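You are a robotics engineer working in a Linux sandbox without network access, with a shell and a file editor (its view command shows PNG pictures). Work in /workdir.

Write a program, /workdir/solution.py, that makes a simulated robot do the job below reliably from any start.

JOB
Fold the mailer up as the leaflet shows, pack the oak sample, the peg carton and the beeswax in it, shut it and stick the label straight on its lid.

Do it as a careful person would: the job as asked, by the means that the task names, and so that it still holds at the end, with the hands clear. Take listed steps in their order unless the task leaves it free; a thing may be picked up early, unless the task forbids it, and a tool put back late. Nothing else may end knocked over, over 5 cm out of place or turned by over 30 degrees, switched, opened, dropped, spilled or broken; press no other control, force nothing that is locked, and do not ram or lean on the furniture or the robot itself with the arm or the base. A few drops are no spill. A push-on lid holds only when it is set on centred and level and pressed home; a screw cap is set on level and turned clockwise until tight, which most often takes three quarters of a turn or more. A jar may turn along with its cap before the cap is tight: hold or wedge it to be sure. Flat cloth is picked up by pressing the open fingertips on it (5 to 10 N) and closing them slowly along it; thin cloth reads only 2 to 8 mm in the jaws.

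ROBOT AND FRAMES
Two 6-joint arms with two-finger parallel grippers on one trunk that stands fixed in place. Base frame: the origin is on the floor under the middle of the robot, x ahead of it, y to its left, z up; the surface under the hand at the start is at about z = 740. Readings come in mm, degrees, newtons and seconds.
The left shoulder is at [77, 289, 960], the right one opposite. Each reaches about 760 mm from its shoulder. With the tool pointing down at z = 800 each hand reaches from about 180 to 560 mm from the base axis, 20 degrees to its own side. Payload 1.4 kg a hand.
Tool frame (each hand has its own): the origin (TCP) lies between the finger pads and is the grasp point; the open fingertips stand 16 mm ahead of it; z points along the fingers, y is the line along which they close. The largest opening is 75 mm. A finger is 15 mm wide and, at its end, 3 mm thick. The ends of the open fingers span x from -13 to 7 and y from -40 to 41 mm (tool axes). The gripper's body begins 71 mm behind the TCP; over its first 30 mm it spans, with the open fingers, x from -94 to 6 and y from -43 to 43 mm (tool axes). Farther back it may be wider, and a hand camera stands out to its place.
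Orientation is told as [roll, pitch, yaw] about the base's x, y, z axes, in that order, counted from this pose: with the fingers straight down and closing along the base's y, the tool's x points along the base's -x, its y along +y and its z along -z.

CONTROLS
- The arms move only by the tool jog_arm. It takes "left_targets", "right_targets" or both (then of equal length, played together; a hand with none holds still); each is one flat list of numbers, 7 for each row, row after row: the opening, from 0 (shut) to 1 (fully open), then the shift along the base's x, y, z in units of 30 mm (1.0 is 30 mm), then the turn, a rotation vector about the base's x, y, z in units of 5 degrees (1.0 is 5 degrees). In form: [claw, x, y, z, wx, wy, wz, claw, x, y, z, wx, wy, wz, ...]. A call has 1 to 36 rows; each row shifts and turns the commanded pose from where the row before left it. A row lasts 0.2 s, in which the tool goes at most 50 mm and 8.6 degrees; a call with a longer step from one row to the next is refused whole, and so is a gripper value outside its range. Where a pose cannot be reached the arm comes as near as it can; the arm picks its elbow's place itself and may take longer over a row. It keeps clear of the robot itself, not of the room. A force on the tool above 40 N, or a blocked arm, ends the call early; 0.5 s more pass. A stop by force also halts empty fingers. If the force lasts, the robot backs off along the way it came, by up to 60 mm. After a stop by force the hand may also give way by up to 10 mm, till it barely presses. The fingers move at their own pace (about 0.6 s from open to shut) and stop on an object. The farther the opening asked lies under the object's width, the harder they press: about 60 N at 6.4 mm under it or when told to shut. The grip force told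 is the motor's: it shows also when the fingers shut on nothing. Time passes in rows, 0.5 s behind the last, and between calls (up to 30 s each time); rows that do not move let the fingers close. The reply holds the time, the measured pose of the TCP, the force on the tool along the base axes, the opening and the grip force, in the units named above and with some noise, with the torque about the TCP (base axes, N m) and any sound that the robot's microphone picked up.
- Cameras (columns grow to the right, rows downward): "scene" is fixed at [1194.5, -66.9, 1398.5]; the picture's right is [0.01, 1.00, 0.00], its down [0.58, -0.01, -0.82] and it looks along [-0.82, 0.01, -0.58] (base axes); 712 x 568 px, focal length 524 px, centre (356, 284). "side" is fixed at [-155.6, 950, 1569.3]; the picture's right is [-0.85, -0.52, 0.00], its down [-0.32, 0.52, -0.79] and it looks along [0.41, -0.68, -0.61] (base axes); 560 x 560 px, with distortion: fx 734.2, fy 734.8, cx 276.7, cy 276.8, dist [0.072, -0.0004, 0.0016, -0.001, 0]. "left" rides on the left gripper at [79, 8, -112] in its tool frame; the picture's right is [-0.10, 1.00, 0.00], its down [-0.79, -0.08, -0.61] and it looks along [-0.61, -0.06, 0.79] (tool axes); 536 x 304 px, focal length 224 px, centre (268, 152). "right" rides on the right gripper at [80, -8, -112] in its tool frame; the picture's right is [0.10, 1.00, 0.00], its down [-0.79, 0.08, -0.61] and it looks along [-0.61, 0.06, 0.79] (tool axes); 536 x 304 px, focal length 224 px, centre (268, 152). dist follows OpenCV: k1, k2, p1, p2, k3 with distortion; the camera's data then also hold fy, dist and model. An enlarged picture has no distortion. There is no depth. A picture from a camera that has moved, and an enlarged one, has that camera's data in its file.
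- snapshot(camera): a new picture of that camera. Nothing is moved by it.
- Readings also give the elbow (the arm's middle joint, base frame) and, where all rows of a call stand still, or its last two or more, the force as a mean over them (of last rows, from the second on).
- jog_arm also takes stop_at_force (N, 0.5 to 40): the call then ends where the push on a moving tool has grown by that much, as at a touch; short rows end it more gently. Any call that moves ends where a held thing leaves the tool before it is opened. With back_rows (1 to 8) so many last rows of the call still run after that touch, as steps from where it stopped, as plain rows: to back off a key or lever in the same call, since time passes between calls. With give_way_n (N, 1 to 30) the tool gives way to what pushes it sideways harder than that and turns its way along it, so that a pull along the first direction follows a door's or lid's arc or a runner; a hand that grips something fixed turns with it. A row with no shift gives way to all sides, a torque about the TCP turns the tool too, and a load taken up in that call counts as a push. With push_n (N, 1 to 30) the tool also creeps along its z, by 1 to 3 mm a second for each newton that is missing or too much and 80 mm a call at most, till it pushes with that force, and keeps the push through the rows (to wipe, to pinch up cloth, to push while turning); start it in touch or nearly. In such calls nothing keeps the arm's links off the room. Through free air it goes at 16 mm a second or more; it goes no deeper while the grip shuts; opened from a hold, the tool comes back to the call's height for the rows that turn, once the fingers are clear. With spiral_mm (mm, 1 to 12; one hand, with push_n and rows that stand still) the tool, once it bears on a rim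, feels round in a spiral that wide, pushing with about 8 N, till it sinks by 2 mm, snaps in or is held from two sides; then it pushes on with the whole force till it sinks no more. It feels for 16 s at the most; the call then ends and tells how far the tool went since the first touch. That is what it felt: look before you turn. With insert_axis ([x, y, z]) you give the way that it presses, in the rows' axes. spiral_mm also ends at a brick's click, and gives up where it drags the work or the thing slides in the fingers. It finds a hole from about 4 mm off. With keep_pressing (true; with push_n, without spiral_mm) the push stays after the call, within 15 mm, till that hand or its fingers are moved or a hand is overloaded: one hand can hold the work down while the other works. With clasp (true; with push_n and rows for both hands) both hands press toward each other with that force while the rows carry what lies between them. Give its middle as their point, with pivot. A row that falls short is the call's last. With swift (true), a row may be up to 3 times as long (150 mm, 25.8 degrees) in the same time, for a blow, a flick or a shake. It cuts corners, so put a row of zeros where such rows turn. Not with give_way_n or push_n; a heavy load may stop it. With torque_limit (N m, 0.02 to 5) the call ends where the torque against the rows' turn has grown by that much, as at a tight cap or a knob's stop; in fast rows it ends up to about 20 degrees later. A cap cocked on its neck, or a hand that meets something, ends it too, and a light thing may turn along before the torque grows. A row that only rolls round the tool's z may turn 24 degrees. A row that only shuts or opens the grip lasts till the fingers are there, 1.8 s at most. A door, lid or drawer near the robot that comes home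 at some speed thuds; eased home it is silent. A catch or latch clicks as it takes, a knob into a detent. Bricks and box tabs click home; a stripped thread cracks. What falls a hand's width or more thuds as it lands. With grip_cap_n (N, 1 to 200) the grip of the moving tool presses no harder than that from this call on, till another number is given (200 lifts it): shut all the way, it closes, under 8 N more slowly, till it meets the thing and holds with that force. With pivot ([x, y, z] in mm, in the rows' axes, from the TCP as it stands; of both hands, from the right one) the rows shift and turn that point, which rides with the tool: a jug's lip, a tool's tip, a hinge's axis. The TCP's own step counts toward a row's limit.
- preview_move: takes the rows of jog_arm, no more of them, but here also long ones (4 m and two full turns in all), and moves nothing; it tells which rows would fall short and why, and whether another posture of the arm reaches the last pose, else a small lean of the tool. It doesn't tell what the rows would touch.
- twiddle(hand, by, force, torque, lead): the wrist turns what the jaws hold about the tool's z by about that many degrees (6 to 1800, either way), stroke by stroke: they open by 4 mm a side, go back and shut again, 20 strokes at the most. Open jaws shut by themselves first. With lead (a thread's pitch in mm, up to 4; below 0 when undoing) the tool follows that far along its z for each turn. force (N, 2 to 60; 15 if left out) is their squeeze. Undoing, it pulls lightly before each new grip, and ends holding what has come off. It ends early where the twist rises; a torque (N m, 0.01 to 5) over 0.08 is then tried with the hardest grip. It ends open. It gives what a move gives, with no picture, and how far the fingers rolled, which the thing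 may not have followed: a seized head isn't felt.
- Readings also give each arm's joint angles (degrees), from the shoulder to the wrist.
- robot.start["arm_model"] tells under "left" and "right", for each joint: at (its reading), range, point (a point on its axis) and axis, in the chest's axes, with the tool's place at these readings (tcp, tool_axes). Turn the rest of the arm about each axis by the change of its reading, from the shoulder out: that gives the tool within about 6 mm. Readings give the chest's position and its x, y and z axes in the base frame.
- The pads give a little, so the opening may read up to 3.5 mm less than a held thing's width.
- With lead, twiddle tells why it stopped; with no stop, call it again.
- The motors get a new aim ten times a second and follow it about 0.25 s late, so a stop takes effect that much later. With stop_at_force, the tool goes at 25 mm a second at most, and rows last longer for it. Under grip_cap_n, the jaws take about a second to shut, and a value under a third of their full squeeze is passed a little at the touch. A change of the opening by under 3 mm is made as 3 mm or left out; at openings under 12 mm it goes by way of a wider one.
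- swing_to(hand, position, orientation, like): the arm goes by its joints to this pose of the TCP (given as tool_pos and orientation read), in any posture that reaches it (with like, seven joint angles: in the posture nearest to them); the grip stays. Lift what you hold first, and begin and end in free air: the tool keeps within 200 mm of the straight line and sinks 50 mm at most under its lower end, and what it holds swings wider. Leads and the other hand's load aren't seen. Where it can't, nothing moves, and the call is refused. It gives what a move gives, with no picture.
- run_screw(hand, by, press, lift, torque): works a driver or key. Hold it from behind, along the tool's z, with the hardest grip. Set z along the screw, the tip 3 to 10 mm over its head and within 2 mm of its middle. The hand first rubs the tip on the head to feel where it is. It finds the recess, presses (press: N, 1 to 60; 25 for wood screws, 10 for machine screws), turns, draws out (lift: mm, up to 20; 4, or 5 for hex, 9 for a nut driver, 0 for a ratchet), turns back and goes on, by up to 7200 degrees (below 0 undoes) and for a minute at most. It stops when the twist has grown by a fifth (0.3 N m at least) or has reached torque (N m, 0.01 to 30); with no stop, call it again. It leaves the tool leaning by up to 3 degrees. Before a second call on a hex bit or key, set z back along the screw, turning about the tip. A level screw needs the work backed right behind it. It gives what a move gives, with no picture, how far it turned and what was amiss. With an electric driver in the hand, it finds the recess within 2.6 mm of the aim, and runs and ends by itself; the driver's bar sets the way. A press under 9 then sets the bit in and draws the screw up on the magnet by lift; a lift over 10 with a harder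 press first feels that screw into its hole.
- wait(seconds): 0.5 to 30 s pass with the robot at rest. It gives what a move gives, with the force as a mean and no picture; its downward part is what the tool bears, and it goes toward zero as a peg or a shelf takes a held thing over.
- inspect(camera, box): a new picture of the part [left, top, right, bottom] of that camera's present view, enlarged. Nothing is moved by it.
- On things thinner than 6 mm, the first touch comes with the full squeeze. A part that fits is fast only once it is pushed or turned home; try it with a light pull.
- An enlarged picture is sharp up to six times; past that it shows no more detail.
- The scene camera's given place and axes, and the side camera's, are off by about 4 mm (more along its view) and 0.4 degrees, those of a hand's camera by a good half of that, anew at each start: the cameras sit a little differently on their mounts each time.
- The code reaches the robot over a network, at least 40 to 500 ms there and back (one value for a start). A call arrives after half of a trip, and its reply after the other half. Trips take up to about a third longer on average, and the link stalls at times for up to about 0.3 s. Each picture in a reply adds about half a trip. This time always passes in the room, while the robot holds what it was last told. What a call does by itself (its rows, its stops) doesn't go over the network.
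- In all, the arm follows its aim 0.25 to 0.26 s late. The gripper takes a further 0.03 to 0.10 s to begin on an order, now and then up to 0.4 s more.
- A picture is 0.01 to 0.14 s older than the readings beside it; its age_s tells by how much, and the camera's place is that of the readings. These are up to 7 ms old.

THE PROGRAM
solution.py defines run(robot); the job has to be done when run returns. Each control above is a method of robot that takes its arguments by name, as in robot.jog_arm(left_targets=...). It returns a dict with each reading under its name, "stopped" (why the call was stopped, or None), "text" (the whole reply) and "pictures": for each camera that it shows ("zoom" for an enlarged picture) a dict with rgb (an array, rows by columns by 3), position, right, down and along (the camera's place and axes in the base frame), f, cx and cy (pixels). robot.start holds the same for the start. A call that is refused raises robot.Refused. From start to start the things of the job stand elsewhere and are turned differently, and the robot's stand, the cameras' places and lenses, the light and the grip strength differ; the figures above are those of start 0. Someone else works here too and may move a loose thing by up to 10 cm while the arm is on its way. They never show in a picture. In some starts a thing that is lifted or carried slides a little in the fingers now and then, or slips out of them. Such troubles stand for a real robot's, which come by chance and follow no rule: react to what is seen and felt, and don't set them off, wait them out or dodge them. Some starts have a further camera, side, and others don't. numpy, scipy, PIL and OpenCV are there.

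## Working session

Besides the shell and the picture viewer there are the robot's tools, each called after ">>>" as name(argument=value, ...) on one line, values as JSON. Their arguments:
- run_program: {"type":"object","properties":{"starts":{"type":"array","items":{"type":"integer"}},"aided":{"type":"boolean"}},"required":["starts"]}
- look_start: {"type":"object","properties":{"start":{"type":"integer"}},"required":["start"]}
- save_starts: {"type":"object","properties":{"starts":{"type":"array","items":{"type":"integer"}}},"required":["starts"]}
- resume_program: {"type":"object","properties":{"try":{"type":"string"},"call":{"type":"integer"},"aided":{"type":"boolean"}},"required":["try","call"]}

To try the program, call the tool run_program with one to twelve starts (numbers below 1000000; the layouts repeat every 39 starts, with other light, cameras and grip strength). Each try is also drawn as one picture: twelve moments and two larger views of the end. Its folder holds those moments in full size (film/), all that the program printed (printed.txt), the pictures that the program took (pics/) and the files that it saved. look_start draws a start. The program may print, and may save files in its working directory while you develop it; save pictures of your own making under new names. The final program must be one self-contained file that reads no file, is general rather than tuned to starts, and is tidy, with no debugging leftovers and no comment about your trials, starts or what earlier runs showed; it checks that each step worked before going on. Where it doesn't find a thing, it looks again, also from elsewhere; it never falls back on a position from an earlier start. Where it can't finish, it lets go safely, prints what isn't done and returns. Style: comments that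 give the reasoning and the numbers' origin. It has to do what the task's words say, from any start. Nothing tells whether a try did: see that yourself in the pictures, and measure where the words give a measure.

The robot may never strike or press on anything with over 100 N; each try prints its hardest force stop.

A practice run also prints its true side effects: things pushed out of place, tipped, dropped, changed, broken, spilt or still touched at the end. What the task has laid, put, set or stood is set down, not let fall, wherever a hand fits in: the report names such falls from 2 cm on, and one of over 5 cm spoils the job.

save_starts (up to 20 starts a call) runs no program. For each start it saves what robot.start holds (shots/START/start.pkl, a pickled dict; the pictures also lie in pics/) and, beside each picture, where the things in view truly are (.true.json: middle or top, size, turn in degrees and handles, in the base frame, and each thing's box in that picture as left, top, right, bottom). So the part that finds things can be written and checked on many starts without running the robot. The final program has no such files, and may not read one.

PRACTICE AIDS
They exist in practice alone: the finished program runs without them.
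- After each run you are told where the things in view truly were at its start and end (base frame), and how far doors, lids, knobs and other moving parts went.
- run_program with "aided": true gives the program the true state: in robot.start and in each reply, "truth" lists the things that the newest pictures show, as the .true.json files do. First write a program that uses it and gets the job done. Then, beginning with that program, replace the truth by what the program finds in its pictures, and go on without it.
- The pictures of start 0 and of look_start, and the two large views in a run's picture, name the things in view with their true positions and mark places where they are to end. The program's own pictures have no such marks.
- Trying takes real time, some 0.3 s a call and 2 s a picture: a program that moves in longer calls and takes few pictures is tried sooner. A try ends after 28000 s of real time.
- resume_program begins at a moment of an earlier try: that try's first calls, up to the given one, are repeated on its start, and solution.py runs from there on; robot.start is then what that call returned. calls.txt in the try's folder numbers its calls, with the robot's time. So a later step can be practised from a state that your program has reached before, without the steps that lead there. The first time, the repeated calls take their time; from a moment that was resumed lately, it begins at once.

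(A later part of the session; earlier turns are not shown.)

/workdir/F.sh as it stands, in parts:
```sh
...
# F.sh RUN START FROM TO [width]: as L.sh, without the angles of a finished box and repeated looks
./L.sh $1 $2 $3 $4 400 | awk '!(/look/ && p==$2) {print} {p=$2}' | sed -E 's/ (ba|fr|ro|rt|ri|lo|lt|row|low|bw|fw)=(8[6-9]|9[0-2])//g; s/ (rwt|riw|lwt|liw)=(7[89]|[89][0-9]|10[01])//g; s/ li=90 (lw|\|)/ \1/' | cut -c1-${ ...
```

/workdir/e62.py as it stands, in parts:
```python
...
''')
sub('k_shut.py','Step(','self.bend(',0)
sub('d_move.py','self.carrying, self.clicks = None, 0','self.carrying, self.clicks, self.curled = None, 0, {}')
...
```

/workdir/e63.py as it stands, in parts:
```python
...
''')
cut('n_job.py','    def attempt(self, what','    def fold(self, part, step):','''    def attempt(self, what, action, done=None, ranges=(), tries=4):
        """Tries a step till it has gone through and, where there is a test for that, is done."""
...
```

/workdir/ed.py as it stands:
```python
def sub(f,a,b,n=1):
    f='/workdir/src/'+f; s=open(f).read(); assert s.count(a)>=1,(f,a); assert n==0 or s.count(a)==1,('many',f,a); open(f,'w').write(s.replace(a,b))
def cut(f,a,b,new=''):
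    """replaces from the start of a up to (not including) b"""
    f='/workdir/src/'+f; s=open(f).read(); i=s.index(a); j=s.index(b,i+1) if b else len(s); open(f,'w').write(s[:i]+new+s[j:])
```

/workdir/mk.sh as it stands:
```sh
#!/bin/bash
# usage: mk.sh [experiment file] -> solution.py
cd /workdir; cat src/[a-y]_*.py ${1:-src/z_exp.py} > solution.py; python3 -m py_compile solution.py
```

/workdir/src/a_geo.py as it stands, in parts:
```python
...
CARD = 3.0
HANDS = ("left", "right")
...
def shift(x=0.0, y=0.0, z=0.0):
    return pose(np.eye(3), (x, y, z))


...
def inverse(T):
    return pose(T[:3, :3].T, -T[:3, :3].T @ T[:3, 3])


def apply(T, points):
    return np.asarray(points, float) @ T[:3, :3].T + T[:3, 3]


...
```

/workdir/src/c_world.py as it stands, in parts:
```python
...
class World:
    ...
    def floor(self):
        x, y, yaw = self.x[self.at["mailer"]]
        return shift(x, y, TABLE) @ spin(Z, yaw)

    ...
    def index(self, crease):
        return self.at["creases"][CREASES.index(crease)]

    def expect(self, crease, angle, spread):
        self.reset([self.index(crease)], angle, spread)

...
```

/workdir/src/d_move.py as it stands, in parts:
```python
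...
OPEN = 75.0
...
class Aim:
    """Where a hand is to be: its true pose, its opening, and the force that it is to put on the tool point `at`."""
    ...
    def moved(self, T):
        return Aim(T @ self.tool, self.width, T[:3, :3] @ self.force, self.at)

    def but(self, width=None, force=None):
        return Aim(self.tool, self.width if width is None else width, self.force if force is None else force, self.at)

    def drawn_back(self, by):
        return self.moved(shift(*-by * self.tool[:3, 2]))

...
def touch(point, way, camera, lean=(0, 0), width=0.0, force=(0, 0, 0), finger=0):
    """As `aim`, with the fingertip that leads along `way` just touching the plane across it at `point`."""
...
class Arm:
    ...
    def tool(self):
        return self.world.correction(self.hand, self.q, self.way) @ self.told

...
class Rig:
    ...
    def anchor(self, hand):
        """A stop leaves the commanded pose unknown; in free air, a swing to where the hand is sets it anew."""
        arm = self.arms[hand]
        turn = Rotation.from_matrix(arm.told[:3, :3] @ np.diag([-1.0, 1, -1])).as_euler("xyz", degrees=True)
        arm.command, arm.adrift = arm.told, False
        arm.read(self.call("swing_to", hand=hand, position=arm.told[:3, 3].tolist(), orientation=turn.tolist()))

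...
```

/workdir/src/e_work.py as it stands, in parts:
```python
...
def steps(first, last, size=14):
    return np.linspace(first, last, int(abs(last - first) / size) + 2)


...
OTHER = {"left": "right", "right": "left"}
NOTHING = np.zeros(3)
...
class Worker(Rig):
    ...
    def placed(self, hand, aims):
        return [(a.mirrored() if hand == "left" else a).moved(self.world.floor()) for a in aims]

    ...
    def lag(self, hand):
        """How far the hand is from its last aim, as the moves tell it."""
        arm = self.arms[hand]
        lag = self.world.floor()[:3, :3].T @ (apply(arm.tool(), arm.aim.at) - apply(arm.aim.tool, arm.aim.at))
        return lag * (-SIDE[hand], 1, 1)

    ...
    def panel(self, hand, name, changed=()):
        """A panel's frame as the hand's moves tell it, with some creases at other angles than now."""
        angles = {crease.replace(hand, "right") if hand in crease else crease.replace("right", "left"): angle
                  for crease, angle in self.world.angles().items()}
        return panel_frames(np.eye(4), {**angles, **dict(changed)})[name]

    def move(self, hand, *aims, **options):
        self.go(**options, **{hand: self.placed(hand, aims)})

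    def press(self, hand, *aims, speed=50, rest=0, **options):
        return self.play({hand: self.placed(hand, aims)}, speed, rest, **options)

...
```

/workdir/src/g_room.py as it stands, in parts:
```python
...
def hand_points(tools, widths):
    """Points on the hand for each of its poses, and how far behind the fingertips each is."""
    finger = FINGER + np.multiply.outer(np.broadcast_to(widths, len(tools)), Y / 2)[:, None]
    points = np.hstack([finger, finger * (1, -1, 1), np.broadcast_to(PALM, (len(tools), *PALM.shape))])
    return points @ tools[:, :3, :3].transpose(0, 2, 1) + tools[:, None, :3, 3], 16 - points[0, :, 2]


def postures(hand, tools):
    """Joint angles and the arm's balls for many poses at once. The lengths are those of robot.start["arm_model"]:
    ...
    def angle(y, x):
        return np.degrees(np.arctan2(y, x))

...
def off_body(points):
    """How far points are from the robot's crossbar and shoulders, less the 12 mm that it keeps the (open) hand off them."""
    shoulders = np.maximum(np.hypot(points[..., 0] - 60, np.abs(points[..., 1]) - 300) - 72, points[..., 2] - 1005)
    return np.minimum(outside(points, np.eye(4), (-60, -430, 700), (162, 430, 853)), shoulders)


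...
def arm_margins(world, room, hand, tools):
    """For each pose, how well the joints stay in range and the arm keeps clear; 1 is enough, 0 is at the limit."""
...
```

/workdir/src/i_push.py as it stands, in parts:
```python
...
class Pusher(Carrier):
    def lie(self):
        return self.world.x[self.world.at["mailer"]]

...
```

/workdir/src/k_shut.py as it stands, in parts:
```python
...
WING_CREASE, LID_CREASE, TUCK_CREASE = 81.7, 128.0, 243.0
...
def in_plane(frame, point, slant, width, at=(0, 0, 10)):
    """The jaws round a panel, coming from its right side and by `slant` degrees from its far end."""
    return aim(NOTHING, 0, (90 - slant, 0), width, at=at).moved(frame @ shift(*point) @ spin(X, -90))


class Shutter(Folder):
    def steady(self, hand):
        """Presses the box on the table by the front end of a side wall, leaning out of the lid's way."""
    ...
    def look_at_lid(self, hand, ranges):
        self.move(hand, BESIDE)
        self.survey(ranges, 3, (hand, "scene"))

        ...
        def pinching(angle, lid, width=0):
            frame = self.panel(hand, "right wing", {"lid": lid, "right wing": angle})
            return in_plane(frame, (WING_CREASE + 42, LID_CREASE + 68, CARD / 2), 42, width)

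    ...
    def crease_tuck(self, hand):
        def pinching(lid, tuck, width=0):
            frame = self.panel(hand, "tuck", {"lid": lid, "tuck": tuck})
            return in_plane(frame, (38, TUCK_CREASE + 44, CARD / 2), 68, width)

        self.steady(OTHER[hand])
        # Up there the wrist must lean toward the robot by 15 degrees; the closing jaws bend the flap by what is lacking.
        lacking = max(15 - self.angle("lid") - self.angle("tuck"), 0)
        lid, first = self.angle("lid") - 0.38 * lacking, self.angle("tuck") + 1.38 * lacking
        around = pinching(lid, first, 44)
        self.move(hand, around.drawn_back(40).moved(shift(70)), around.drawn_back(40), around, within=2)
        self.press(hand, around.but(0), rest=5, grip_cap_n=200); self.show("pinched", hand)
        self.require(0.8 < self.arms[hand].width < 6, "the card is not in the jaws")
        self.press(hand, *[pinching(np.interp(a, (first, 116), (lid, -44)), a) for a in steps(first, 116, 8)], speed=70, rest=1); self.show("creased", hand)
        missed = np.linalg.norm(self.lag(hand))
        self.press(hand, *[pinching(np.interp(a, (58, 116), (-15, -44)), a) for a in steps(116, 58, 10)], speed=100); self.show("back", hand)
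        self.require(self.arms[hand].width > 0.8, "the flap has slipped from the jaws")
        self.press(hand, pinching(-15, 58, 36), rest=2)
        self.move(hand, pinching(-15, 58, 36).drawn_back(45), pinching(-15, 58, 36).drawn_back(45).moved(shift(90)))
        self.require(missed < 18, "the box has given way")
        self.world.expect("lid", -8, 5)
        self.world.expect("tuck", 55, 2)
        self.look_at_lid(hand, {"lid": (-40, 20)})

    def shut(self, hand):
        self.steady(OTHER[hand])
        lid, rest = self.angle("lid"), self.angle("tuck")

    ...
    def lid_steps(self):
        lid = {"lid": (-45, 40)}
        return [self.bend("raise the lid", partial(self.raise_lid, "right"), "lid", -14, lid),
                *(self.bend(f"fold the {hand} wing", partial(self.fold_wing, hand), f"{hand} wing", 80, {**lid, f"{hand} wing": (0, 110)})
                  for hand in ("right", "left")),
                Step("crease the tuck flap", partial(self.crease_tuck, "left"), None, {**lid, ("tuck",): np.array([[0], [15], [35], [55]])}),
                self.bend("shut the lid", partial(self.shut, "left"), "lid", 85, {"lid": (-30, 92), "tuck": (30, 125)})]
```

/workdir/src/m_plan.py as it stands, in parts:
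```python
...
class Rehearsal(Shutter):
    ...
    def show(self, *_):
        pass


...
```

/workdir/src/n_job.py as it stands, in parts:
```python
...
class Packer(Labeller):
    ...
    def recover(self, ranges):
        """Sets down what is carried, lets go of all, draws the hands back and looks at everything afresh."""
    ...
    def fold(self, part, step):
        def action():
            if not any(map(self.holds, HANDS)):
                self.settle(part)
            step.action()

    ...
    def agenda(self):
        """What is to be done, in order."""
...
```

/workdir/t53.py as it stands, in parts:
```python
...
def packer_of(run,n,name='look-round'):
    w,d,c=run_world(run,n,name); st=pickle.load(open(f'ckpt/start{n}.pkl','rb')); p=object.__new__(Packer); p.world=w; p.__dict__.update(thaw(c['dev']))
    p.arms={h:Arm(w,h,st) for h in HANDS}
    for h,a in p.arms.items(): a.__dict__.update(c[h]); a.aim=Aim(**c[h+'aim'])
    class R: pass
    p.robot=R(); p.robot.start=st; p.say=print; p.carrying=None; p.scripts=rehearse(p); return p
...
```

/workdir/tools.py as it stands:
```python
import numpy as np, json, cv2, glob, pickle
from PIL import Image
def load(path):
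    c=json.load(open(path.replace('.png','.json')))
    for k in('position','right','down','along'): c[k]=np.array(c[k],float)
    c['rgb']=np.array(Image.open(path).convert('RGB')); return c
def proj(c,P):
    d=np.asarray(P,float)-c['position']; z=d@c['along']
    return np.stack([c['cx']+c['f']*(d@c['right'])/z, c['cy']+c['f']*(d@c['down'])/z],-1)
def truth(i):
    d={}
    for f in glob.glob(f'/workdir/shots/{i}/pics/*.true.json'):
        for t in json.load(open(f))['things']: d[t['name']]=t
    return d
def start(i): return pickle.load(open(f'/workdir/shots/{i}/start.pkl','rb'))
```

```bash
cd /workdir && cat > t82.py <<'E'
from t53 import *
np.set_printoptions(precision=1,suppress=True,linewidth=200)
for run,n in (('075',130),('075',139)):
    p=packer_of(run,n,'fold-the-left-wing'); print(n,p.lie())
    for slant in (10,25,40):
      for lid,tuck in ((62,47),(50,47),(20,47),(-10,47),(-45,47),(-45,25),(50,80)):
        frame=p.panel('left','tuck',{'lid':lid,'tuck':tuck})
        a=p.placed('left',[in_plane(frame,(52,TUCK_CREASE+34,CARD/2),slant,0)])[0]
        out=[]
        for b in (a,a.drawn_back(60)):
            T=b.tool[None]; q=postures('left',T)[0][0]
            pts=apply(inverse(p.world.floor()),hand_points(T,44)[0][0])
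            out+=[q.round(),arm_margins(p.world,p.room,'left',T).ravel()[::2],off_body(hand_points(T,OPEN)[0]).min().round(),pts[:,2].min().round()]
        if n==130 or slant==25: print(' ',slant,lid,tuck,*out[:4],out[5])
E
OMP_NUM_THREADS=1 python3 t82.py; sed -n 80,87p src/a_geo.py; cat src/m_plan.py
```

```text
130 [387.1  -0.6 -90.3]
  10 62 47 [  24.   76.  154. -146.   34. -104.] [-7.7 -0.6] 30.0 34.0 [-9.5 -1.1]
  10 50 47 [  23.   61.  161. -134.   33.  -95.] [-6.1 -0.1] 52.0 80.0 [-7.7 -0.7]
  10 20 47 [ 19.  19. 156. -77.  28. -75.] [1.  2.3] 120.0 142.0 [1.6 1.5]
  10 -10 47 [ 14.  17. 130. -35.  21. -59.] [2.4 3.7] 219.0 137.0 [1.3 4.3]
  10 -45 47 [ 10.  40.  90.   4.  14. -46.] [1.5 5.1] 307.0 110.0 [1.  4.9]
  10 -45 25 [  9.  52.  67.  30.  11. -38.] [1.1 5.1] 330.0 106.0 [0.6 6.5]
  10 50 80 [  21.   77.  145. -145.   29. -118.] [-7.5  0.8] 55.0 16.0 [-9.8  0.5]
  25 62 47 [  36.   85.  153. -158.   60. -103.] [-9.1 -1.7] 11.0 27.0 [-11.4  -3. ]
  25 50 47 [  35.   68.  163. -145.   60.  -95.] [-7.5 -0.9] 31.0 78.0 [-10.6  -1.5]
  25 20 47 [ 27.   9. 161. -68.  51. -77.] [1.6 1.4] 115.0 154.0 [0.6 0.3]
  25 -10 47 [ 19.   9. 129. -16.  39. -66.] [4.6 4. ] 218.0 165.0 [3.7 4.4]
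  25 -45 47 [ 13.  41.  76.  36.  28. -62.] [3.3 5.1] 311.0 144.0 [3.  5.1]
  25 -45 25 [ 12.  74.  -4.  86.  24. -62.] [-3.1  7. ] 342.0 138.0 [-17.5   6.9]
  25 50 80 [  30.   88.  140. -158.   51. -115.] [-9.1 -0.2] 41.0 3.0 [-11.   -1.1]
  40 62 47 [  51.   88.  150. -160.   89. -105.] [-9.4 -2.4] 0.0 23.0 [-11.7  -3.9]
  40 50 47 [  50.   70.  162. -148.   90.  -96.] [-7.8 -1.1] 20.0 77.0 [-11.4  -2. ]
  40 20 47 [ 38.   2. 162. -59.  76. -76.] [1.6 1.4] 112.0 160.0 [0.3 0. ]
  40 -10 47 [ 26.   5. 125.  -3.  58. -66.] [6.1 4.6] 217.0 188.0 [5.7 5. ]
  40 -45 47 [ 17.  43.  63.  52.  44. -65.] [4.6 4.8] 316.0 176.0 [2.9 5. ]
  40 -45 25 [  15.   71. -178.   96.   37.  -66.] [-24.8   6.8] 342.0 167.0 [-39.3   6.6]
  40 50 80 [  41.   93.  134. -162.   75. -116.] [-9.7 -0.8] 32.0 -5.0 [-11.3  -1.4]
139 [391.   -8.9 -81. ]
  25 62 47 [  50.   81.  153. -152.   83. -106.] [-8.1 -2.2] 2.0 33.0 [-10.8  -3.2]
  25 50 47 [  49.   63.  163. -139.   82.  -95.] [-6.5 -0.6] 23.0 83.0 [-10.1  -1.5]
  25 20 47 [ 36.   8. 162. -69.  68. -72.] [1.5 1.4] 114.0 156.0 [0.2 0.3]
  25 -10 47 [ 22.   6. 134. -23.  50. -57.] [5.  3.7] 215.0 165.0 [4.5 3.5]
  25 -45 47 [ 12.  33.  90.  18.  33. -48.] [3.5 5.4] 300.0 143.0 [3.  5.5]
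  25 -45 25 [ 10.  51.  60.  48.  25. -44.] [2.5 5. ] 319.0 136.0 [2.  5.3]
  25 50 80 [  41.   86.  142. -154.   71. -121.] [-8.3 -0.9] 31.0 7.0 [-10.4  -2.2]
    corner = [(55 + 22 * cos(a), 283 + 22 * sin(a)) for a in (0, 22, 45, 68, 90)]
    panels = {
        "floor": (None, (0, 0), X, mirrored([(93.2, -59), (93.2, 59)])),
        "front": ("floor", (0, -59), -X, mirrored(notch + [(90.3, -127.5), (90.3, -59)])),
        "back": ("floor", (0, 59), X, mirrored([(90.3, 59), (90.3, 128)])),
        "lid": ("back", (0, 128), X, mirrored([(82.4, 128), (82.4, 243)])),
        "tuck": ("lid", (0, 243), X, mirrored([(77, 243)] + corner)),
    }


# ---------------------------------------------------------------- choosing where to fold

class Rehearsal(Shutter):
    """Goes through the moves without the robot, with the mailer at the origin, and notes where hands and card get to."""

    def __init__(self, rig):
        self.world = World(rig.robot.start)
        self.arms = {hand: Arm(self.world, hand, rig.robot.start) for hand in HANDS}
        for hand, arm in self.arms.items():
            arm.aim = self.placed(hand, [PARKED])[0]
        self.moments, self.card, self.aside = [], [], set()
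        self.clicks, self.curled, self.offsets = 0, {}, dict.fromkeys(HANDS, 0)

    def play(self, paths, *_, **options):
        self.aside -= set(paths)
        for k in range(max(map(len, paths.values()))):
            ends = {hand: paths[hand][min(k, len(paths[hand]) - 1)] if hand in paths else arm.aim for hand, arm in self.arms.items()}
            count = int(max(np.abs(between(self.arms[hand].aim.tool, ends[hand].tool) / (30, 30, 30, 15, 15, 15)).max() for hand in paths)) + 1
            self.moments += [{hand: arm.aim.toward(ends[hand], (i + 1) / count) for hand, arm in self.arms.items() if hand not in self.aside}
                             for i in range(count)]
            for hand in paths:
                self.arms[hand].aim = ends[hand]
        self.card.append(card_points(self.world.frames()))
        self.clicks += 2

    def go(self, speed=None, within=None, **paths):
        self.play(paths)

    def insist(self, hand, path, *_, **options):
        self.play({hand: path})

    def route(self, hand, goal, height):
        return [raised_to(self.arms[hand].aim.but(force=NOTHING), TABLE + height), goal]

    def stand_by(self, *hands):
        self.park(*hands)
        self.aside |= set(hands)

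    def lag(self, hand):
        return NOTHING

    def survey(self, *_, **options):
        return 1

    def require(self, holds, complaint):
        pass

    def show(self, *_):
        pass


class Script:
    """What a rehearsal needs, wherever the mailer lies."""

    def __init__(self, rehearsal):
        def distinct(hands, moments):
            moments = [moment for moment in moments if all(hand in moment for hand in hands)]
            tools = np.array([[moment[hand].tool for hand in hands] for moment in moments])
            keep = thinned((tools[..., :3, :] * (60, 60, 60, 1)).reshape(len(tools), -1), 15)
            return [(tools[keep, k], np.array([moments[i][hand].width for i in keep])) for k, hand in enumerate(hands)]

        def underside(points):
            points = points[np.argsort(points[:, 2])]
            return points[thinned(points[:, :2], 10)]

        def swept(moments):
            return underside(np.vstack([hand_points(*distinct([hand], moments)[0])[0].reshape(-1, 3) for hand in HANDS]))

        self.poses = {hand: distinct([hand], rehearsal.moments)[0] for hand in HANDS}
        pairs = distinct(HANDS, rehearsal.moments)
        lie = shift(390) @ spin(Z, -90)
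        nearest = np.argsort(arms_apart(*[(lie @ tools, widths) for tools, widths in pairs]))[:40]
        self.pairs = [(tools[nearest], widths[nearest]) for tools, widths in pairs]
        self.hands = swept(rehearsal.moments)
        # The robot checks the commanded pose, which lies some 1.5 mm farther for each newton.
        self.commanded = swept([{hand: one.moved(shift(*1.5 * one.force)).but(OPEN) for hand, one in moment.items()}
                                for moment in rehearsal.moments])
        self.card = underside(np.vstack(rehearsal.card))

    def margins(self, world, room, x, y, yaw):
        lie = shift(x, y) @ spin(Z, yaw)
        hands, card = apply(lie, self.hands), apply(lie, self.card)
        tips = hands[hands[:, 2] < TABLE + 5]
        return np.r_[room.clearance(hands, room.feeder()).min() / 14, room.clearance(card, room.feeder()).min() / 12,
                     off_body(apply(lie, self.commanded)).min() / 16, -room.off_table(flat(tips)).max(initial=-99) / 12,
                     arms_apart(*[(lie @ tools, widths) for tools, widths in self.pairs]).min() / 25,
                     np.concatenate([arm_margins(world, room, hand, lie @ self.poses[hand][0]).min(1) for hand in HANDS])]


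def rehearse(rig):
    rehearsal, scripts = Rehearsal(rig), {}
    for part, moves in (("ears", rehearsal.ear_steps()), ("box", rehearsal.box_steps()), ("lid", rehearsal.lid_steps())):
        rehearsal.moments, rehearsal.card = [], []
        for step in moves:
            step.action()
        scripts[part] = Script(rehearsal)
    return scripts
```

```bash
cd /workdir && cat > e.py <<'E'
from ed import *
sub('k_shut.py','''        self.press(hand, *[pinching(np.interp(a, (first, 116), (lid, -44)), a) for a in steps(first, 116, 8)], speed=70, rest=1); self.show("creased", hand)
        missed = np.linalg.norm(self.lag(hand))
        self.press(hand, *[pinching(np.interp(a, (58, 116), (-15, -44)), a) for a in steps(116, 58, 10)], speed=100); self.show("back", hand)
''','''        self.press(hand, *[pinching(np.interp(a, (first, 126), (lid, -51)), a) for a in steps(first, 126, 8)], speed=70, rest=1); self.show("creased", hand)
        missed = np.linalg.norm(self.lag(hand))
        self.press(hand, *[pinching(np.interp(a, (68, 126), (-18, -51)), a) for a in steps(126, 68, 10)], speed=100); self.show("back", hand)
''')
sub('k_shut.py','''        self.press(hand, pinching(-15, 58, 36), rest=2)
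        self.move(hand, pinching(-15, 58, 36).drawn_back(45), pinching(-15, 58, 36).drawn_back(45).moved(shift(90)))
''','''        loose = pinching(-18, 68, 36)
        self.press(hand, loose, rest=2)
        self.move(hand, loose.drawn_back(45), loose.drawn_back(45).moved(shift(90)))
''')
sub('k_shut.py','''        self.world.expect("lid", -8, 5)
        self.world.expect("tuck", 55, 2)
        self.look_at_lid(hand, {"lid": (-40, 20)})

    def shut(self, hand):
        self.steady(OTHER[hand])
''','''        self.world.expect("lid", -12, 5)
        self.world.expect("tuck", 64, 2)
        self.look_at_lid(hand, {"lid": (-40, 20)})

    def reopen(self, hand):
        """Pushes a lid that hangs half shut back up, with the fingers' sides on its flap's edge."""
        def pushing(lid):
            edge = apply(self.panel(hand, "tuck", {"lid": lid}), (20, 305, 0))
            return touch(edge - 22 * Z, Y, 0, (22, np.interp(lid, (-50, 50), (-35, -5))), 0, Y)

        path = [pushing(a) for a in steps(self.angle("lid"), -50, 10)]
        near = path[0].but(force=NOTHING).moved(shift(y=-16))
        self.move(hand, near.moved(shift(80, 0, 60)), near.moved(shift(z=50)), near, within=3)
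        self.press(hand, *path, speed=70, rest=1); self.show("reopened", hand)
        free = pushing(5).but(force=NOTHING).moved(shift(y=-20))
        self.press(hand, *[pushing(a) for a in steps(-50, 5)], free, free.moved(shift(130)), speed=120)
        self.world.expect("lid", 0, 8)
        self.look_at_lid(hand, {"lid": (-30, 30), "tuck": (15, 80)})

    def shut(self, hand):
        self.steady(OTHER[hand])
        # A lid whose flap has missed the box springs back to about 50 degrees.
        if 25 < self.angle("lid") < 62:
            self.reopen(hand)
            self.crease_tuck(hand)
''')
sub('k_shut.py','''np.array([[0], [15], [35], [55]])''','''np.array([[0], [15], [35], [50], [64]])''')
sub('n_job.py','''            if not any(map(self.holds, HANDS)):
''','''            # Dragging needs the front wall, which a half shut lid hides.
            if not any(map(self.holds, HANDS)) and self.angle("lid") < 25:
''')
E
python3 e.py; cat > t82.py <<'E'
from t53 import *
np.set_printoptions(precision=1,suppress=True,linewidth=200)
for run,n in (('075',130),('075',139)):
    p=packer_of(run,n,'fold-the-left-wing'); print(n,p.lie())
    p.world.expect('lid',55,1); p.world.expect('tuck',47,1)
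    def play(paths,*a,**k):
        T=np.array([x.tool for x in paths['left']]); q=postures('left',T)[0]
        print(np.c_[q,arm_margins(p.world,p.room,'left',T).T,off_body(hand_points(T,OPEN)[0]).min(1)][[0,len(T)//2,-1]].round(1))
    p.play=play; p.go=lambda within=0,**k:play(k); p.survey=lambda *a:0; p.show=lambda *a:0
    p.reopen('left')
E
OMP_NUM_THREADS=1 python3 t82.py; sed -n '/^643 /,/^650 /p' runs/075_start130/calls.txt; sed -n '/^636 /,/^643 /p' runs/075_start130/calls.txt
```

```text
130 [387.1  -0.6 -90.3]
[[ 41.6  -6.1 125.2  42.5  76.8 -47.5   5.8  31.3   3.9  78.5]
 [ 52.5   6.8 114.8  37.9  80.5 -37.    6.4  31.3   5.5  73.2]
 [ 52.5  11.3 121.9  26.3  80.5 -37.    6.5  29.9   4.7  55.7]]
[[ 50.3  13.3 119.3  27.2  79.7 -39.1   6.9  28.7   4.9  69.9]
 [ 42.5  14.5  96.1  39.7  86.7 -51.    6.2  27.7   6.5 205.2]
 [ 34.7  29.6  87.1  22.7  89.5 -62.5   7.1  21.1   5.5 284.4]]
[[ 34.7  29.6  87.1  22.7  89.5 -62.5   7.1  21.1   5.5 284.4]
 [ 41.3  16.2  93.8  38.9  87.2 -52.7   6.3  27.    6.5 218.4]
 [ 26.7  -6.5 119.1  41.4  78.2 -64.5   6.   29.3   4.6 173. ]]
[[  0.4   0.6 114.5  50.8  50.  -89.8   3.7  25.6   5.  180.3]
 [  0.4   0.6 114.5  50.8  50.  -89.8   3.7  25.6   5.  180.3]
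 [  0.4   0.6 114.5  50.8  50.  -89.8   3.7  25.6   5.  180.3]]
139 [391.   -8.9 -81. ]
[[ 48.2  -4.  122.7  40.1  82.2 -32.3   5.8  34.    4.5  73.7]
 [ 55.5  11.4 108.7  37.9  84.9 -25.5   6.1  30.2   5.6  78.8]
 [ 55.5  15.5 115.8  26.7  84.9 -25.5   7.3  28.3   5.   59. ]]
[[ 53.1  17.  113.8  27.5  84.  -27.7   7.4  27.7   4.9  72.6]
 [ 44.1  17.3  92.3  40.6  92.1 -41.6   5.8  29.9   6.6 206.7]
 [ 34.8  30.1  86.8  22.8  95.6 -55.3   7.9  23.5   5.5 289.2]]
[[ 34.8  30.1  86.8  22.8  95.6 -55.3   7.9  23.5   5.5 289.2]
 [ 42.6  18.7  90.5  39.8  92.7 -43.6   5.9  29.6   6.6 219.4]
 [ 33.   -8.  120.4  39.6  85.3 -50.5   5.9  32.9   4.4 142.3]]
[[  4.8 -11.4 126.3  41.   54.5 -73.5   5.6  29.9   3.5 147.6]
 [  4.8 -11.4 126.3  41.   54.5 -73.5   5.6  29.9   3.5 147.6]
 [  4.8 -11.4 126.3  41.   54.5 -73.5   5.6  29.9   3.5 147.6]]
643 967.0 s snapshot
644 971.3 s jog_arm
645 972.3 s jog_arm
646 973.3 s jog_arm
647 974.2 s jog_arm
648 976.3 s jog_arm
649 978.3 s jog_arm
650 979.3 s jog_arm
636 961.9 s snapshot
637 963.9 s jog_arm
638 964.0 s snapshot
639 964.0 s snapshot
640 964.1 s snapshot
641 966.8 s jog_arm
642 966.9 s snapshot
643 967.0 s snapshot
```

```bash
cd /workdir && cat > e68.py <<'E'
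def stages(d):
    todo = d.agenda(); k = [n for n, _ in todo].index("shut the lid")
    def fix():
        for h, a in d.arms.items():
            a.command = a.told; a.aim = Aim(a.tool(), OPEN); a.aim_q = a.q; d.anchor(h)
        d.recover({"lid": (-30, 92), "tuck": (30, 125)})
    return todo[:k] + [("fix", fix)] + todo[k:]
E
./mk.sh && export OMP_NUM_THREADS=1 && V=9 python3 fake.py 9 | cut -c1-160 | grep -E "TROUBLE|END|Err|FAIL"; ./mk.sh e68.py
```

```text
FAILED make room Traceback (most recent call last): < 
TypeError: spot() takes from 3 to 4 positional arguments but 5 were given < 
END 30 26.8 cpu 6 wall 5 MB 296 < 
```

>>> resume_program(try="075_start130", call=643, aided=true)

```text
start 130: the program ran to its end; ended at 1168 s after 123 calls; force stops 0; side effects: none; picture: runs/077_start130/film.png
truly, at the start (base frame, mm): mailer middle [428.0, -89.0, 741.0], turned -120.0 degrees; oak sample middle [493.0, 318.0, 748.0], turned 53.0 degrees; mailer inside top [432.0, -91.0, 743.0], turned -120.0 degrees; peg carton middle [447.0, 157.0, 748.0], turned -123.0 degrees; beeswax middle [322.0, 268.0, 748.0], turned 103.0 degrees; label middle [386.0, -508.0, 815.0], turned -81.0 degrees; mailer right front ear middle [290.0, -143.0, 741.0], turned to -0.0 degrees (shut 90.0, open 0.0); mailer right outer wall middle [364.0, -200.0, 741.0], turned to -0.0 degrees (shut 90.0, open 0.0); mailer right wall top middle [345.0, -232.0, 741.0], turned to 0.0 degrees (shut 90.0, open 0.0); mailer right inner wall middle [326.0, -265.0, 741.0], turned to 0.0 degrees (shut 90.0, open 0.0); mailer left front ear middle [407.0, 58.0, 741.0], turned to -0.0 degrees (shut 90.0, open 0.0); mailer front wall middle [348.0, -42.0, 741.0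], turned to 0.0 degrees (shut 90.0, open 0.0); mailer right back ear middle [449.0, -236.0, 741.0], turned to 0.0 degrees (shut 90.0, open 0.0); mailer left outer wall middle [492.0, 22.0, 741.0], turned to -0.0 degrees (shut 90.0, open 0.0); mailer back wall middle [509.0, -136.0, 741.0], turned to -0.0 degrees (shut 90.0, open 0.0); mailer left wall top middle [512.0, 54.0, 741.0], turned to 0.0 degrees (shut 90.0, open 0.0)
truly, at the end (base frame, mm): mailer middle [403.0, 8.0, 741.0], turned -98.0 degrees; label middle [406.0, -16.0, 810.0], turned 82.0 degrees; mailer left wall top middle [415.0, 97.0, 811.0], turned to 89.6 degrees (shut 90.0, open 0.0); mailer right wall top middle [390.0, -81.0, 810.0], turned to 93.4 degrees (shut 90.0, open 0.0); mailer right outer wall middle [390.0, -85.0, 776.0], turned to 89.6 degrees (shut 90.0, open 0.0); mailer left outer wall middle [415.0, 101.0, 776.0], turned to 89.6 degrees (shut 90.0, open 0.0); mailer left inner wall middle [414.0, 93.0, 777.0], turned to 89.8 degrees (shut 90.0, open 0.0); mailer right inner wall middle [391.0, -78.0, 776.0], turned to 86.0 degrees (shut 90.0, open 0.0); mailer left lid wing middle [415.0, 88.0, 783.0], turned to 92.5 degrees (shut 90.0, open 0.0); mailer right lid wing middle [393.0, -72.0, 783.0], turned to 93.9 degrees (shut 90.0, open 0.0); mailer lid middle [403.0, 8.0, 808.0], turned to 91.5 degrees (shut 90.0, open 0.0); mailer front wall middle [344.0, 16.0, 776.0], turned to 89.4 degrees (shut 90.0, open 0.0); mailer back wall middle [461.0, 0.0, 776.0], turned to 90.8 degrees (shut 90.0, open 0.0); label feeder middle [418.0, -503.0, 777.0], turned -81.0 degrees; mailer leaflet middle [783.0, 177.0, 873.0], turned -94.0 degrees
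truly, parts that move: mailer right front ear turns from 90 (shut) to 0 (open) degrees: -0 at the start, -0 to 172 on the way, 89.5 at the end; mailer right outer wall turns from 90 (shut) to 0 (open) degrees: -0 at the start, -5.3 to 90.4 on the way, 89.6 at the end; mailer right wall top turns from 90 (shut) to 0 (open) degrees: 0 at the start, -1.3 to 98.3 on the way, 93.4 at the end; mailer right inner wall turns from 90 (shut) to 0 (open) degrees: 0 at the start, -1.1 to 104.5 on the way, 86 at the end; mailer left front ear turns from 90 (shut) to 0 (open) degrees: -0 at the start, -0 to 172 on the way, 89.5 at the end; mailer front wall turns from 90 (shut) to 0 (open) degrees: 0 at the start, -2.3 to 92.3 on the way, 89.4 at the end; mailer right back ear turns from 90 (shut) to 0 (open) degrees: 0 at the start, 0 to 172 on the way, 89.5 at the end; mailer left outer wall turns from 90 (shut) to 0 (open) degrees: -0 at the start, -5.6 to 90.4 on the way, 89.6 at the end
```

```bash
cd /workdir && grep -v "stops so far" runs/077_start130/log.txt | cut -c1-150 | sed -E 's/ (ba|fr|ro|rt|ri|lo|lt|row|low|bw|fw)=(8[6-9]|9[0-2])//g' | awk '!(/look/ && p==$2) {print} {p=$2}'; grep -n "spot" fake.py
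```

```text
resumed /workdir/ckpt/130_crease-the-tuck-flap_916.0.pkl 967.0
   look 617 107/374 [397.3   7.6 -97.5] li=-6 tu=55 rfe=91 rbe=92 rw=94 lfe=91 lbe=92 li=90 lw=104 | M=401,8
   look 621 459/969 [397.6   7.4 -97.9] li=49 tu=47 rfe=91 rbe=92 rw=94 lfe=91 lbe=92 li=90 lw=104 | M=401,8
== fix done at call 623 t=980
   look 625 99/317 [396.3   8.2 -97.7] li=49 tu=47 rfe=91 rbe=92 rw=94 lfe=91 lbe=92 li=90 lw=104 | M=401,8,
629 t=988 steady: r [ 96 -23  68] err[ 3 -5 -5] w0.0 g37 F[ 5  0 23] M=401,8,741,-98,0 rlw=94 rwt=91 rfe=90 riw=88 rbe=90 li=49 tf=46 lwt
632 t=993 steady: r [ 93 -23  68] err[ 2 -5 -5] w0.0 g37 F[ 5  1 22] M=400,8,741,-98,0 rlw=94 rwt=93 rfe=90 riw=87 rbe=90 li=49 tf=46 lwt
635 t=1002 reopened: l [-19 141 185] err[ 1 -3  0] w0.0 g41 F[-2 -7 -1] M=400,8,741,-98,0 tf=40 rwt=93 rfe=90 riw=87 rbe=90 li=-45 llw=92
   look 639 295/615 [398.    7.6 -98.1] li=-8 tu=49 rfe=91 rbe=92 rw=94 lfe=91 lbe=92 li=90 lw=104 | M=400,8
644 t=1016 pinched: l [-38  42 215] err[ 0  0 -3] w2.2 g54 F[-2 -3  1] M=400,8,741,-98,0 rwt=93 tf=46 rfe=90 riw=87 rbe=90 rlw=94 llw=92 li=-4 
645 t=1019 creased: l [-37 103 163] err[1 0 8] w2.2 g54 F[ 0 -2  5] M=400,8,741,-98,0 rwt=93 tf=121 rfe=90 llw=92 riw=87 li=-44 rbe=90 rl
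646 t=1021 back: l [-39  59 207] err[-1  1 -1] w2.2 g54 F[1 1 0] M=400,8,741,-98,0 rwt=93 tf=66 rfe=90 riw=87 rbe=90 rlw=94 llw=92 li=-14
   look 651 306/675 [398.1   7.8 -98.1] li=-9 tu=65 rfe=91 rbe=92 rw=95 lfe=91 lbe=92 li=90 lw=104 | M=400,8
656 t=1036 lid 42: l [-20 -47 128] err[ 0  2 -1] w50.2 g1 F[-1 -1  5] M=400,8,741,-98,0 rlw=94 rwt=93 tf=94 rfe=90 riw=87 li=49 rbe=90 llw=92 l
659 t=1041 folded: l [-28 -20 119] err[-8 -3 -6] w38.9 g1 F[-3 -4  1] M=400,8,741,-98,0 rlw=94 rwt=93 tf=117 rfe=90 li=55 riw=87 rbe=90 llw=92 
662 t=1044 folded: l [-23 -22 112] err[-4 12  9] w39.1 g2 F[ 2  4 -1] M=400,8,741,-98,0 tf=122 rlw=94 rwt=93 rfe=90 li=54 riw=87 rbe=90 llw=92 
665 t=1048 folded: l [-23 -31  95] err[ 1 15 16] w38.9 g2 F[-1  0  3] M=401,8,741,-98,0 tf=119 rwt=94 rlw=94 rfe=90 li=65 riw=87 rbe=90 l
666 t=1052 opened: l [-27 -22  98] err[-2 -1 -4] w75.1 g0 F[-1 -3  1] M=401,8,741,-98,0 rwt=94 rlw=94 tf=102 rfe=91 riw=86 li=72 rbe=90 l
667 t=1053 down: l [-31 -33  68] err[-6 -6  0] w74.9 g0 F[-2 -3 14] M=401,8,741,-98,0 rwt=94 rfe=91 rlw=94 riw=86 tf=88 rbe=91 li=92 lfe=
668 t=1054 home: l [-32 -35  67] err[-7 -9 -2] w75.1 g0 F[-1 -2 17] M=401,8,741,-98,0 rwt=94 rfe=91 rlw=94 riw=86 tf=88 rbe=91 li=92 lfe=
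669 t=1057 off: l [-26 -24 104] err[-1  3  4] w75.1 g0 F[ 1  0 -3] M=401,8,741,-98,0 rwt=94 rfe=91 rlw=94 riw=86 rbe=91 li=92 tf=88 lwt=9
   look 672 351/735 [397.2   8.1 -98.6] li=88 tu=87 rfe=91 rbe=92 rw=95 lfe=91 lbe=92 li=90 lw=104 | M=401,8
== shut the lid done at call 675 t=1066
   look 678 262/662 [400.    7.3 -98.4] li=89 tu=87 rfe=91 rbe=92 rw=95 lfe=91 lbe=92 li=90 lw=104 | M=401,8
   seen 684 label 0.76 382-507j 99 err -4.2 0.9 -0.4 z=815 tilt=0
label plan (np.float64(0.31696314591221536), np.float64(52.5), 1, np.int64(60), np.int64(45), 180)
692 t=1096 label pinched: r [506  30  88] err[0 3 1] w0.4 g51 F[-4 -1  4] M=401,8,741,-98,0 lwt=90 lfe=90 liw=90 llw=92 lbe=90 tf=88 li=9
693 t=1099 label peeled: r [494  61 175] err[-1 -1  0] w0.4 g51 F[ 2  0 -3] M=401,8,741,-98,0 lwt=90 lfe=90 liw=90 llw=92 lbe=90 tf=88 li
empty 41.3
   look 698 373/926 [397.4   9.6 -97.8] li=89 tu=87 rfe=91 rbe=92 rw=95 lfe=91 lbe=92 li=90 lw=104 | rwt=93 
701 t=1110 label over: r [ 35   9 145] err[ 0 -1  0] w0.4 g51 F[  1 -11  -1] rwt=93 li=92 riw=86 lwt=90 llw=92
702 t=1112 label laid: r [ 36  11 127] err[ 1 -1  0] w0.4 g51 F[0 3 0] rwt=93 li=92 riw=86 lwt=90 llw=92
703 t=1114 label laid: r [36 32 81] err[1 1 1] w0.4 g52 F[ 0 -8  1] rwt=93 li=91 riw=86 llw=92 lwt=90
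706 t=1120 holds: l [  7 -40  70] err[-3 -4 -5] w0.0 g41 F[-1  1 15] li=91 rwt=93 riw=86 lwt=90 llw=92
708 t=1124 label left: r [34 74 85] err[0 7 5] w14.2 g0 F[0 2 2] li=92 rwt=93 lwt=90 llw=92 riw=86
722 t=1149 holds: l [-88   0  73] err[0 0 0] w0.0 g36 F[-3  1 18] lwt=90 llw=92 li=91 rwt=93 riw=86
724 t=1159 wiped: r [50 40 84] err[-3 -3  2] w0.0 g39 F[ 0 -1 -4] lwt=90 llw=92 rwt=93 li=92 riw=86
   look 729 235/697 [401.1   8.6 -97.9] li=89 tu=87 rfe=91 rbe=92 rw=95 lfe=91 lbe=92 li=90 lw=104 | lwt=90 
   seen 731 label 0.80 402-12j 80 err -3.8 3.8 -2.5 z=810 tilt=2
== stick the label done at call 732 t=1168
END 732 1168.3 cpu 8 wall 374 MB 145
47:def spot(s,th,views,near=None):
50:Dev.spot=spot; Dev.require=lambda s,ok,why:ok or ('jaws' in why or 'inner wall' in why) or s.say('LIMIT require',why); Dev.dump=lambda s,f:None
```

View /workdir/runs/077_start130/film.png

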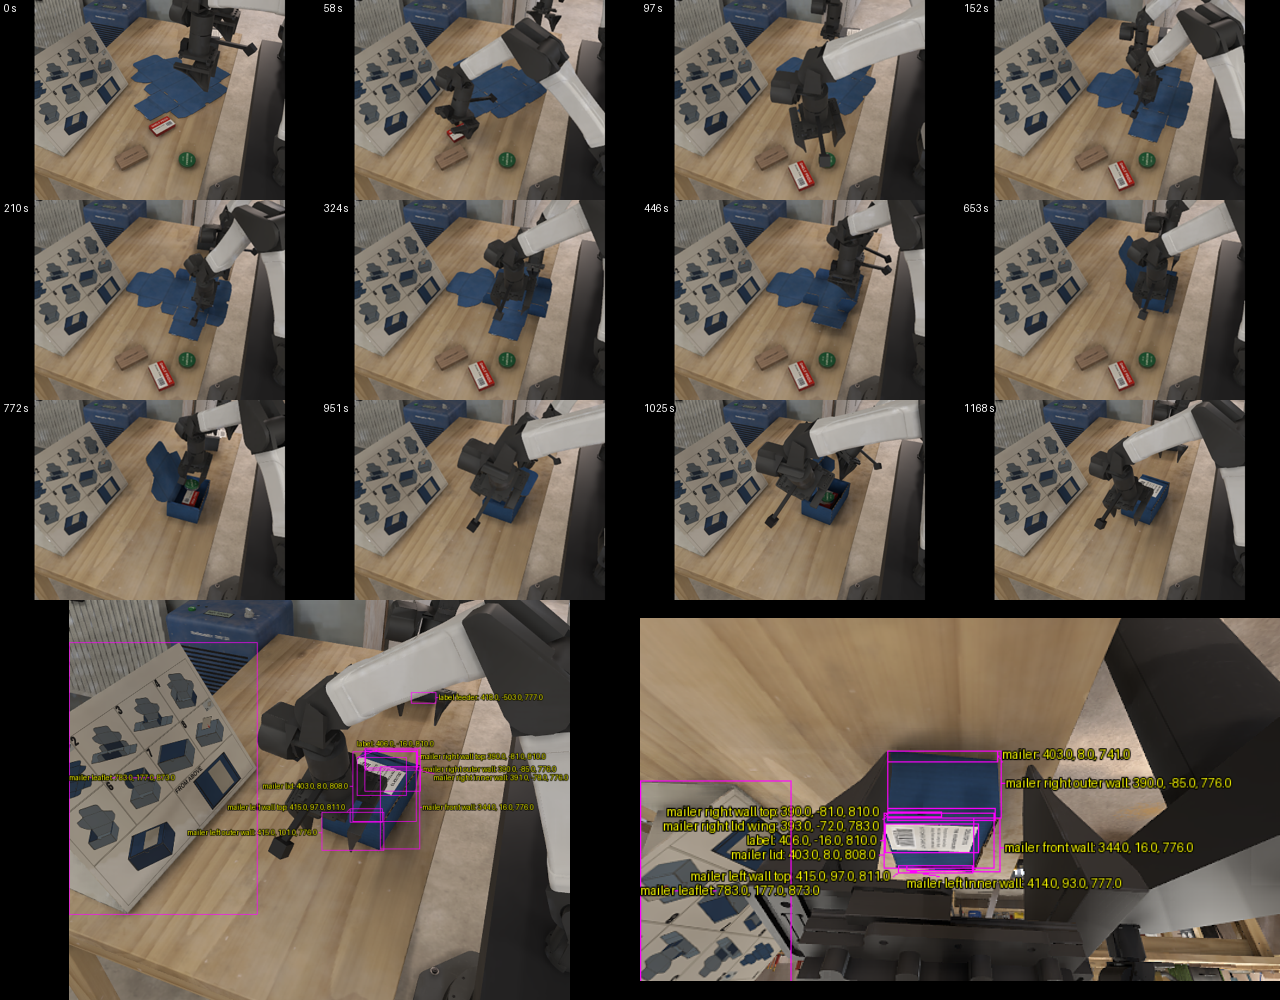

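```bash
cd /workdir && sed -i 's/def spot(s,th,views,near=None):/def spot(s,th,views,near=None,faint=1):/' fake.py && ./mk.sh && export OMP_NUM_THREADS=1 && V=9 python3 fake.py 9 | cut -c1-160 | grep -E "TROUBLE|END|Err|FAIL"; cp -r src bak/src_078; cat src/z_exp.py
```

```text
END 536 929.6000000000001 cpu 27 wall 26 MB 472 < 
def stages(d):
    return d.agenda()
```

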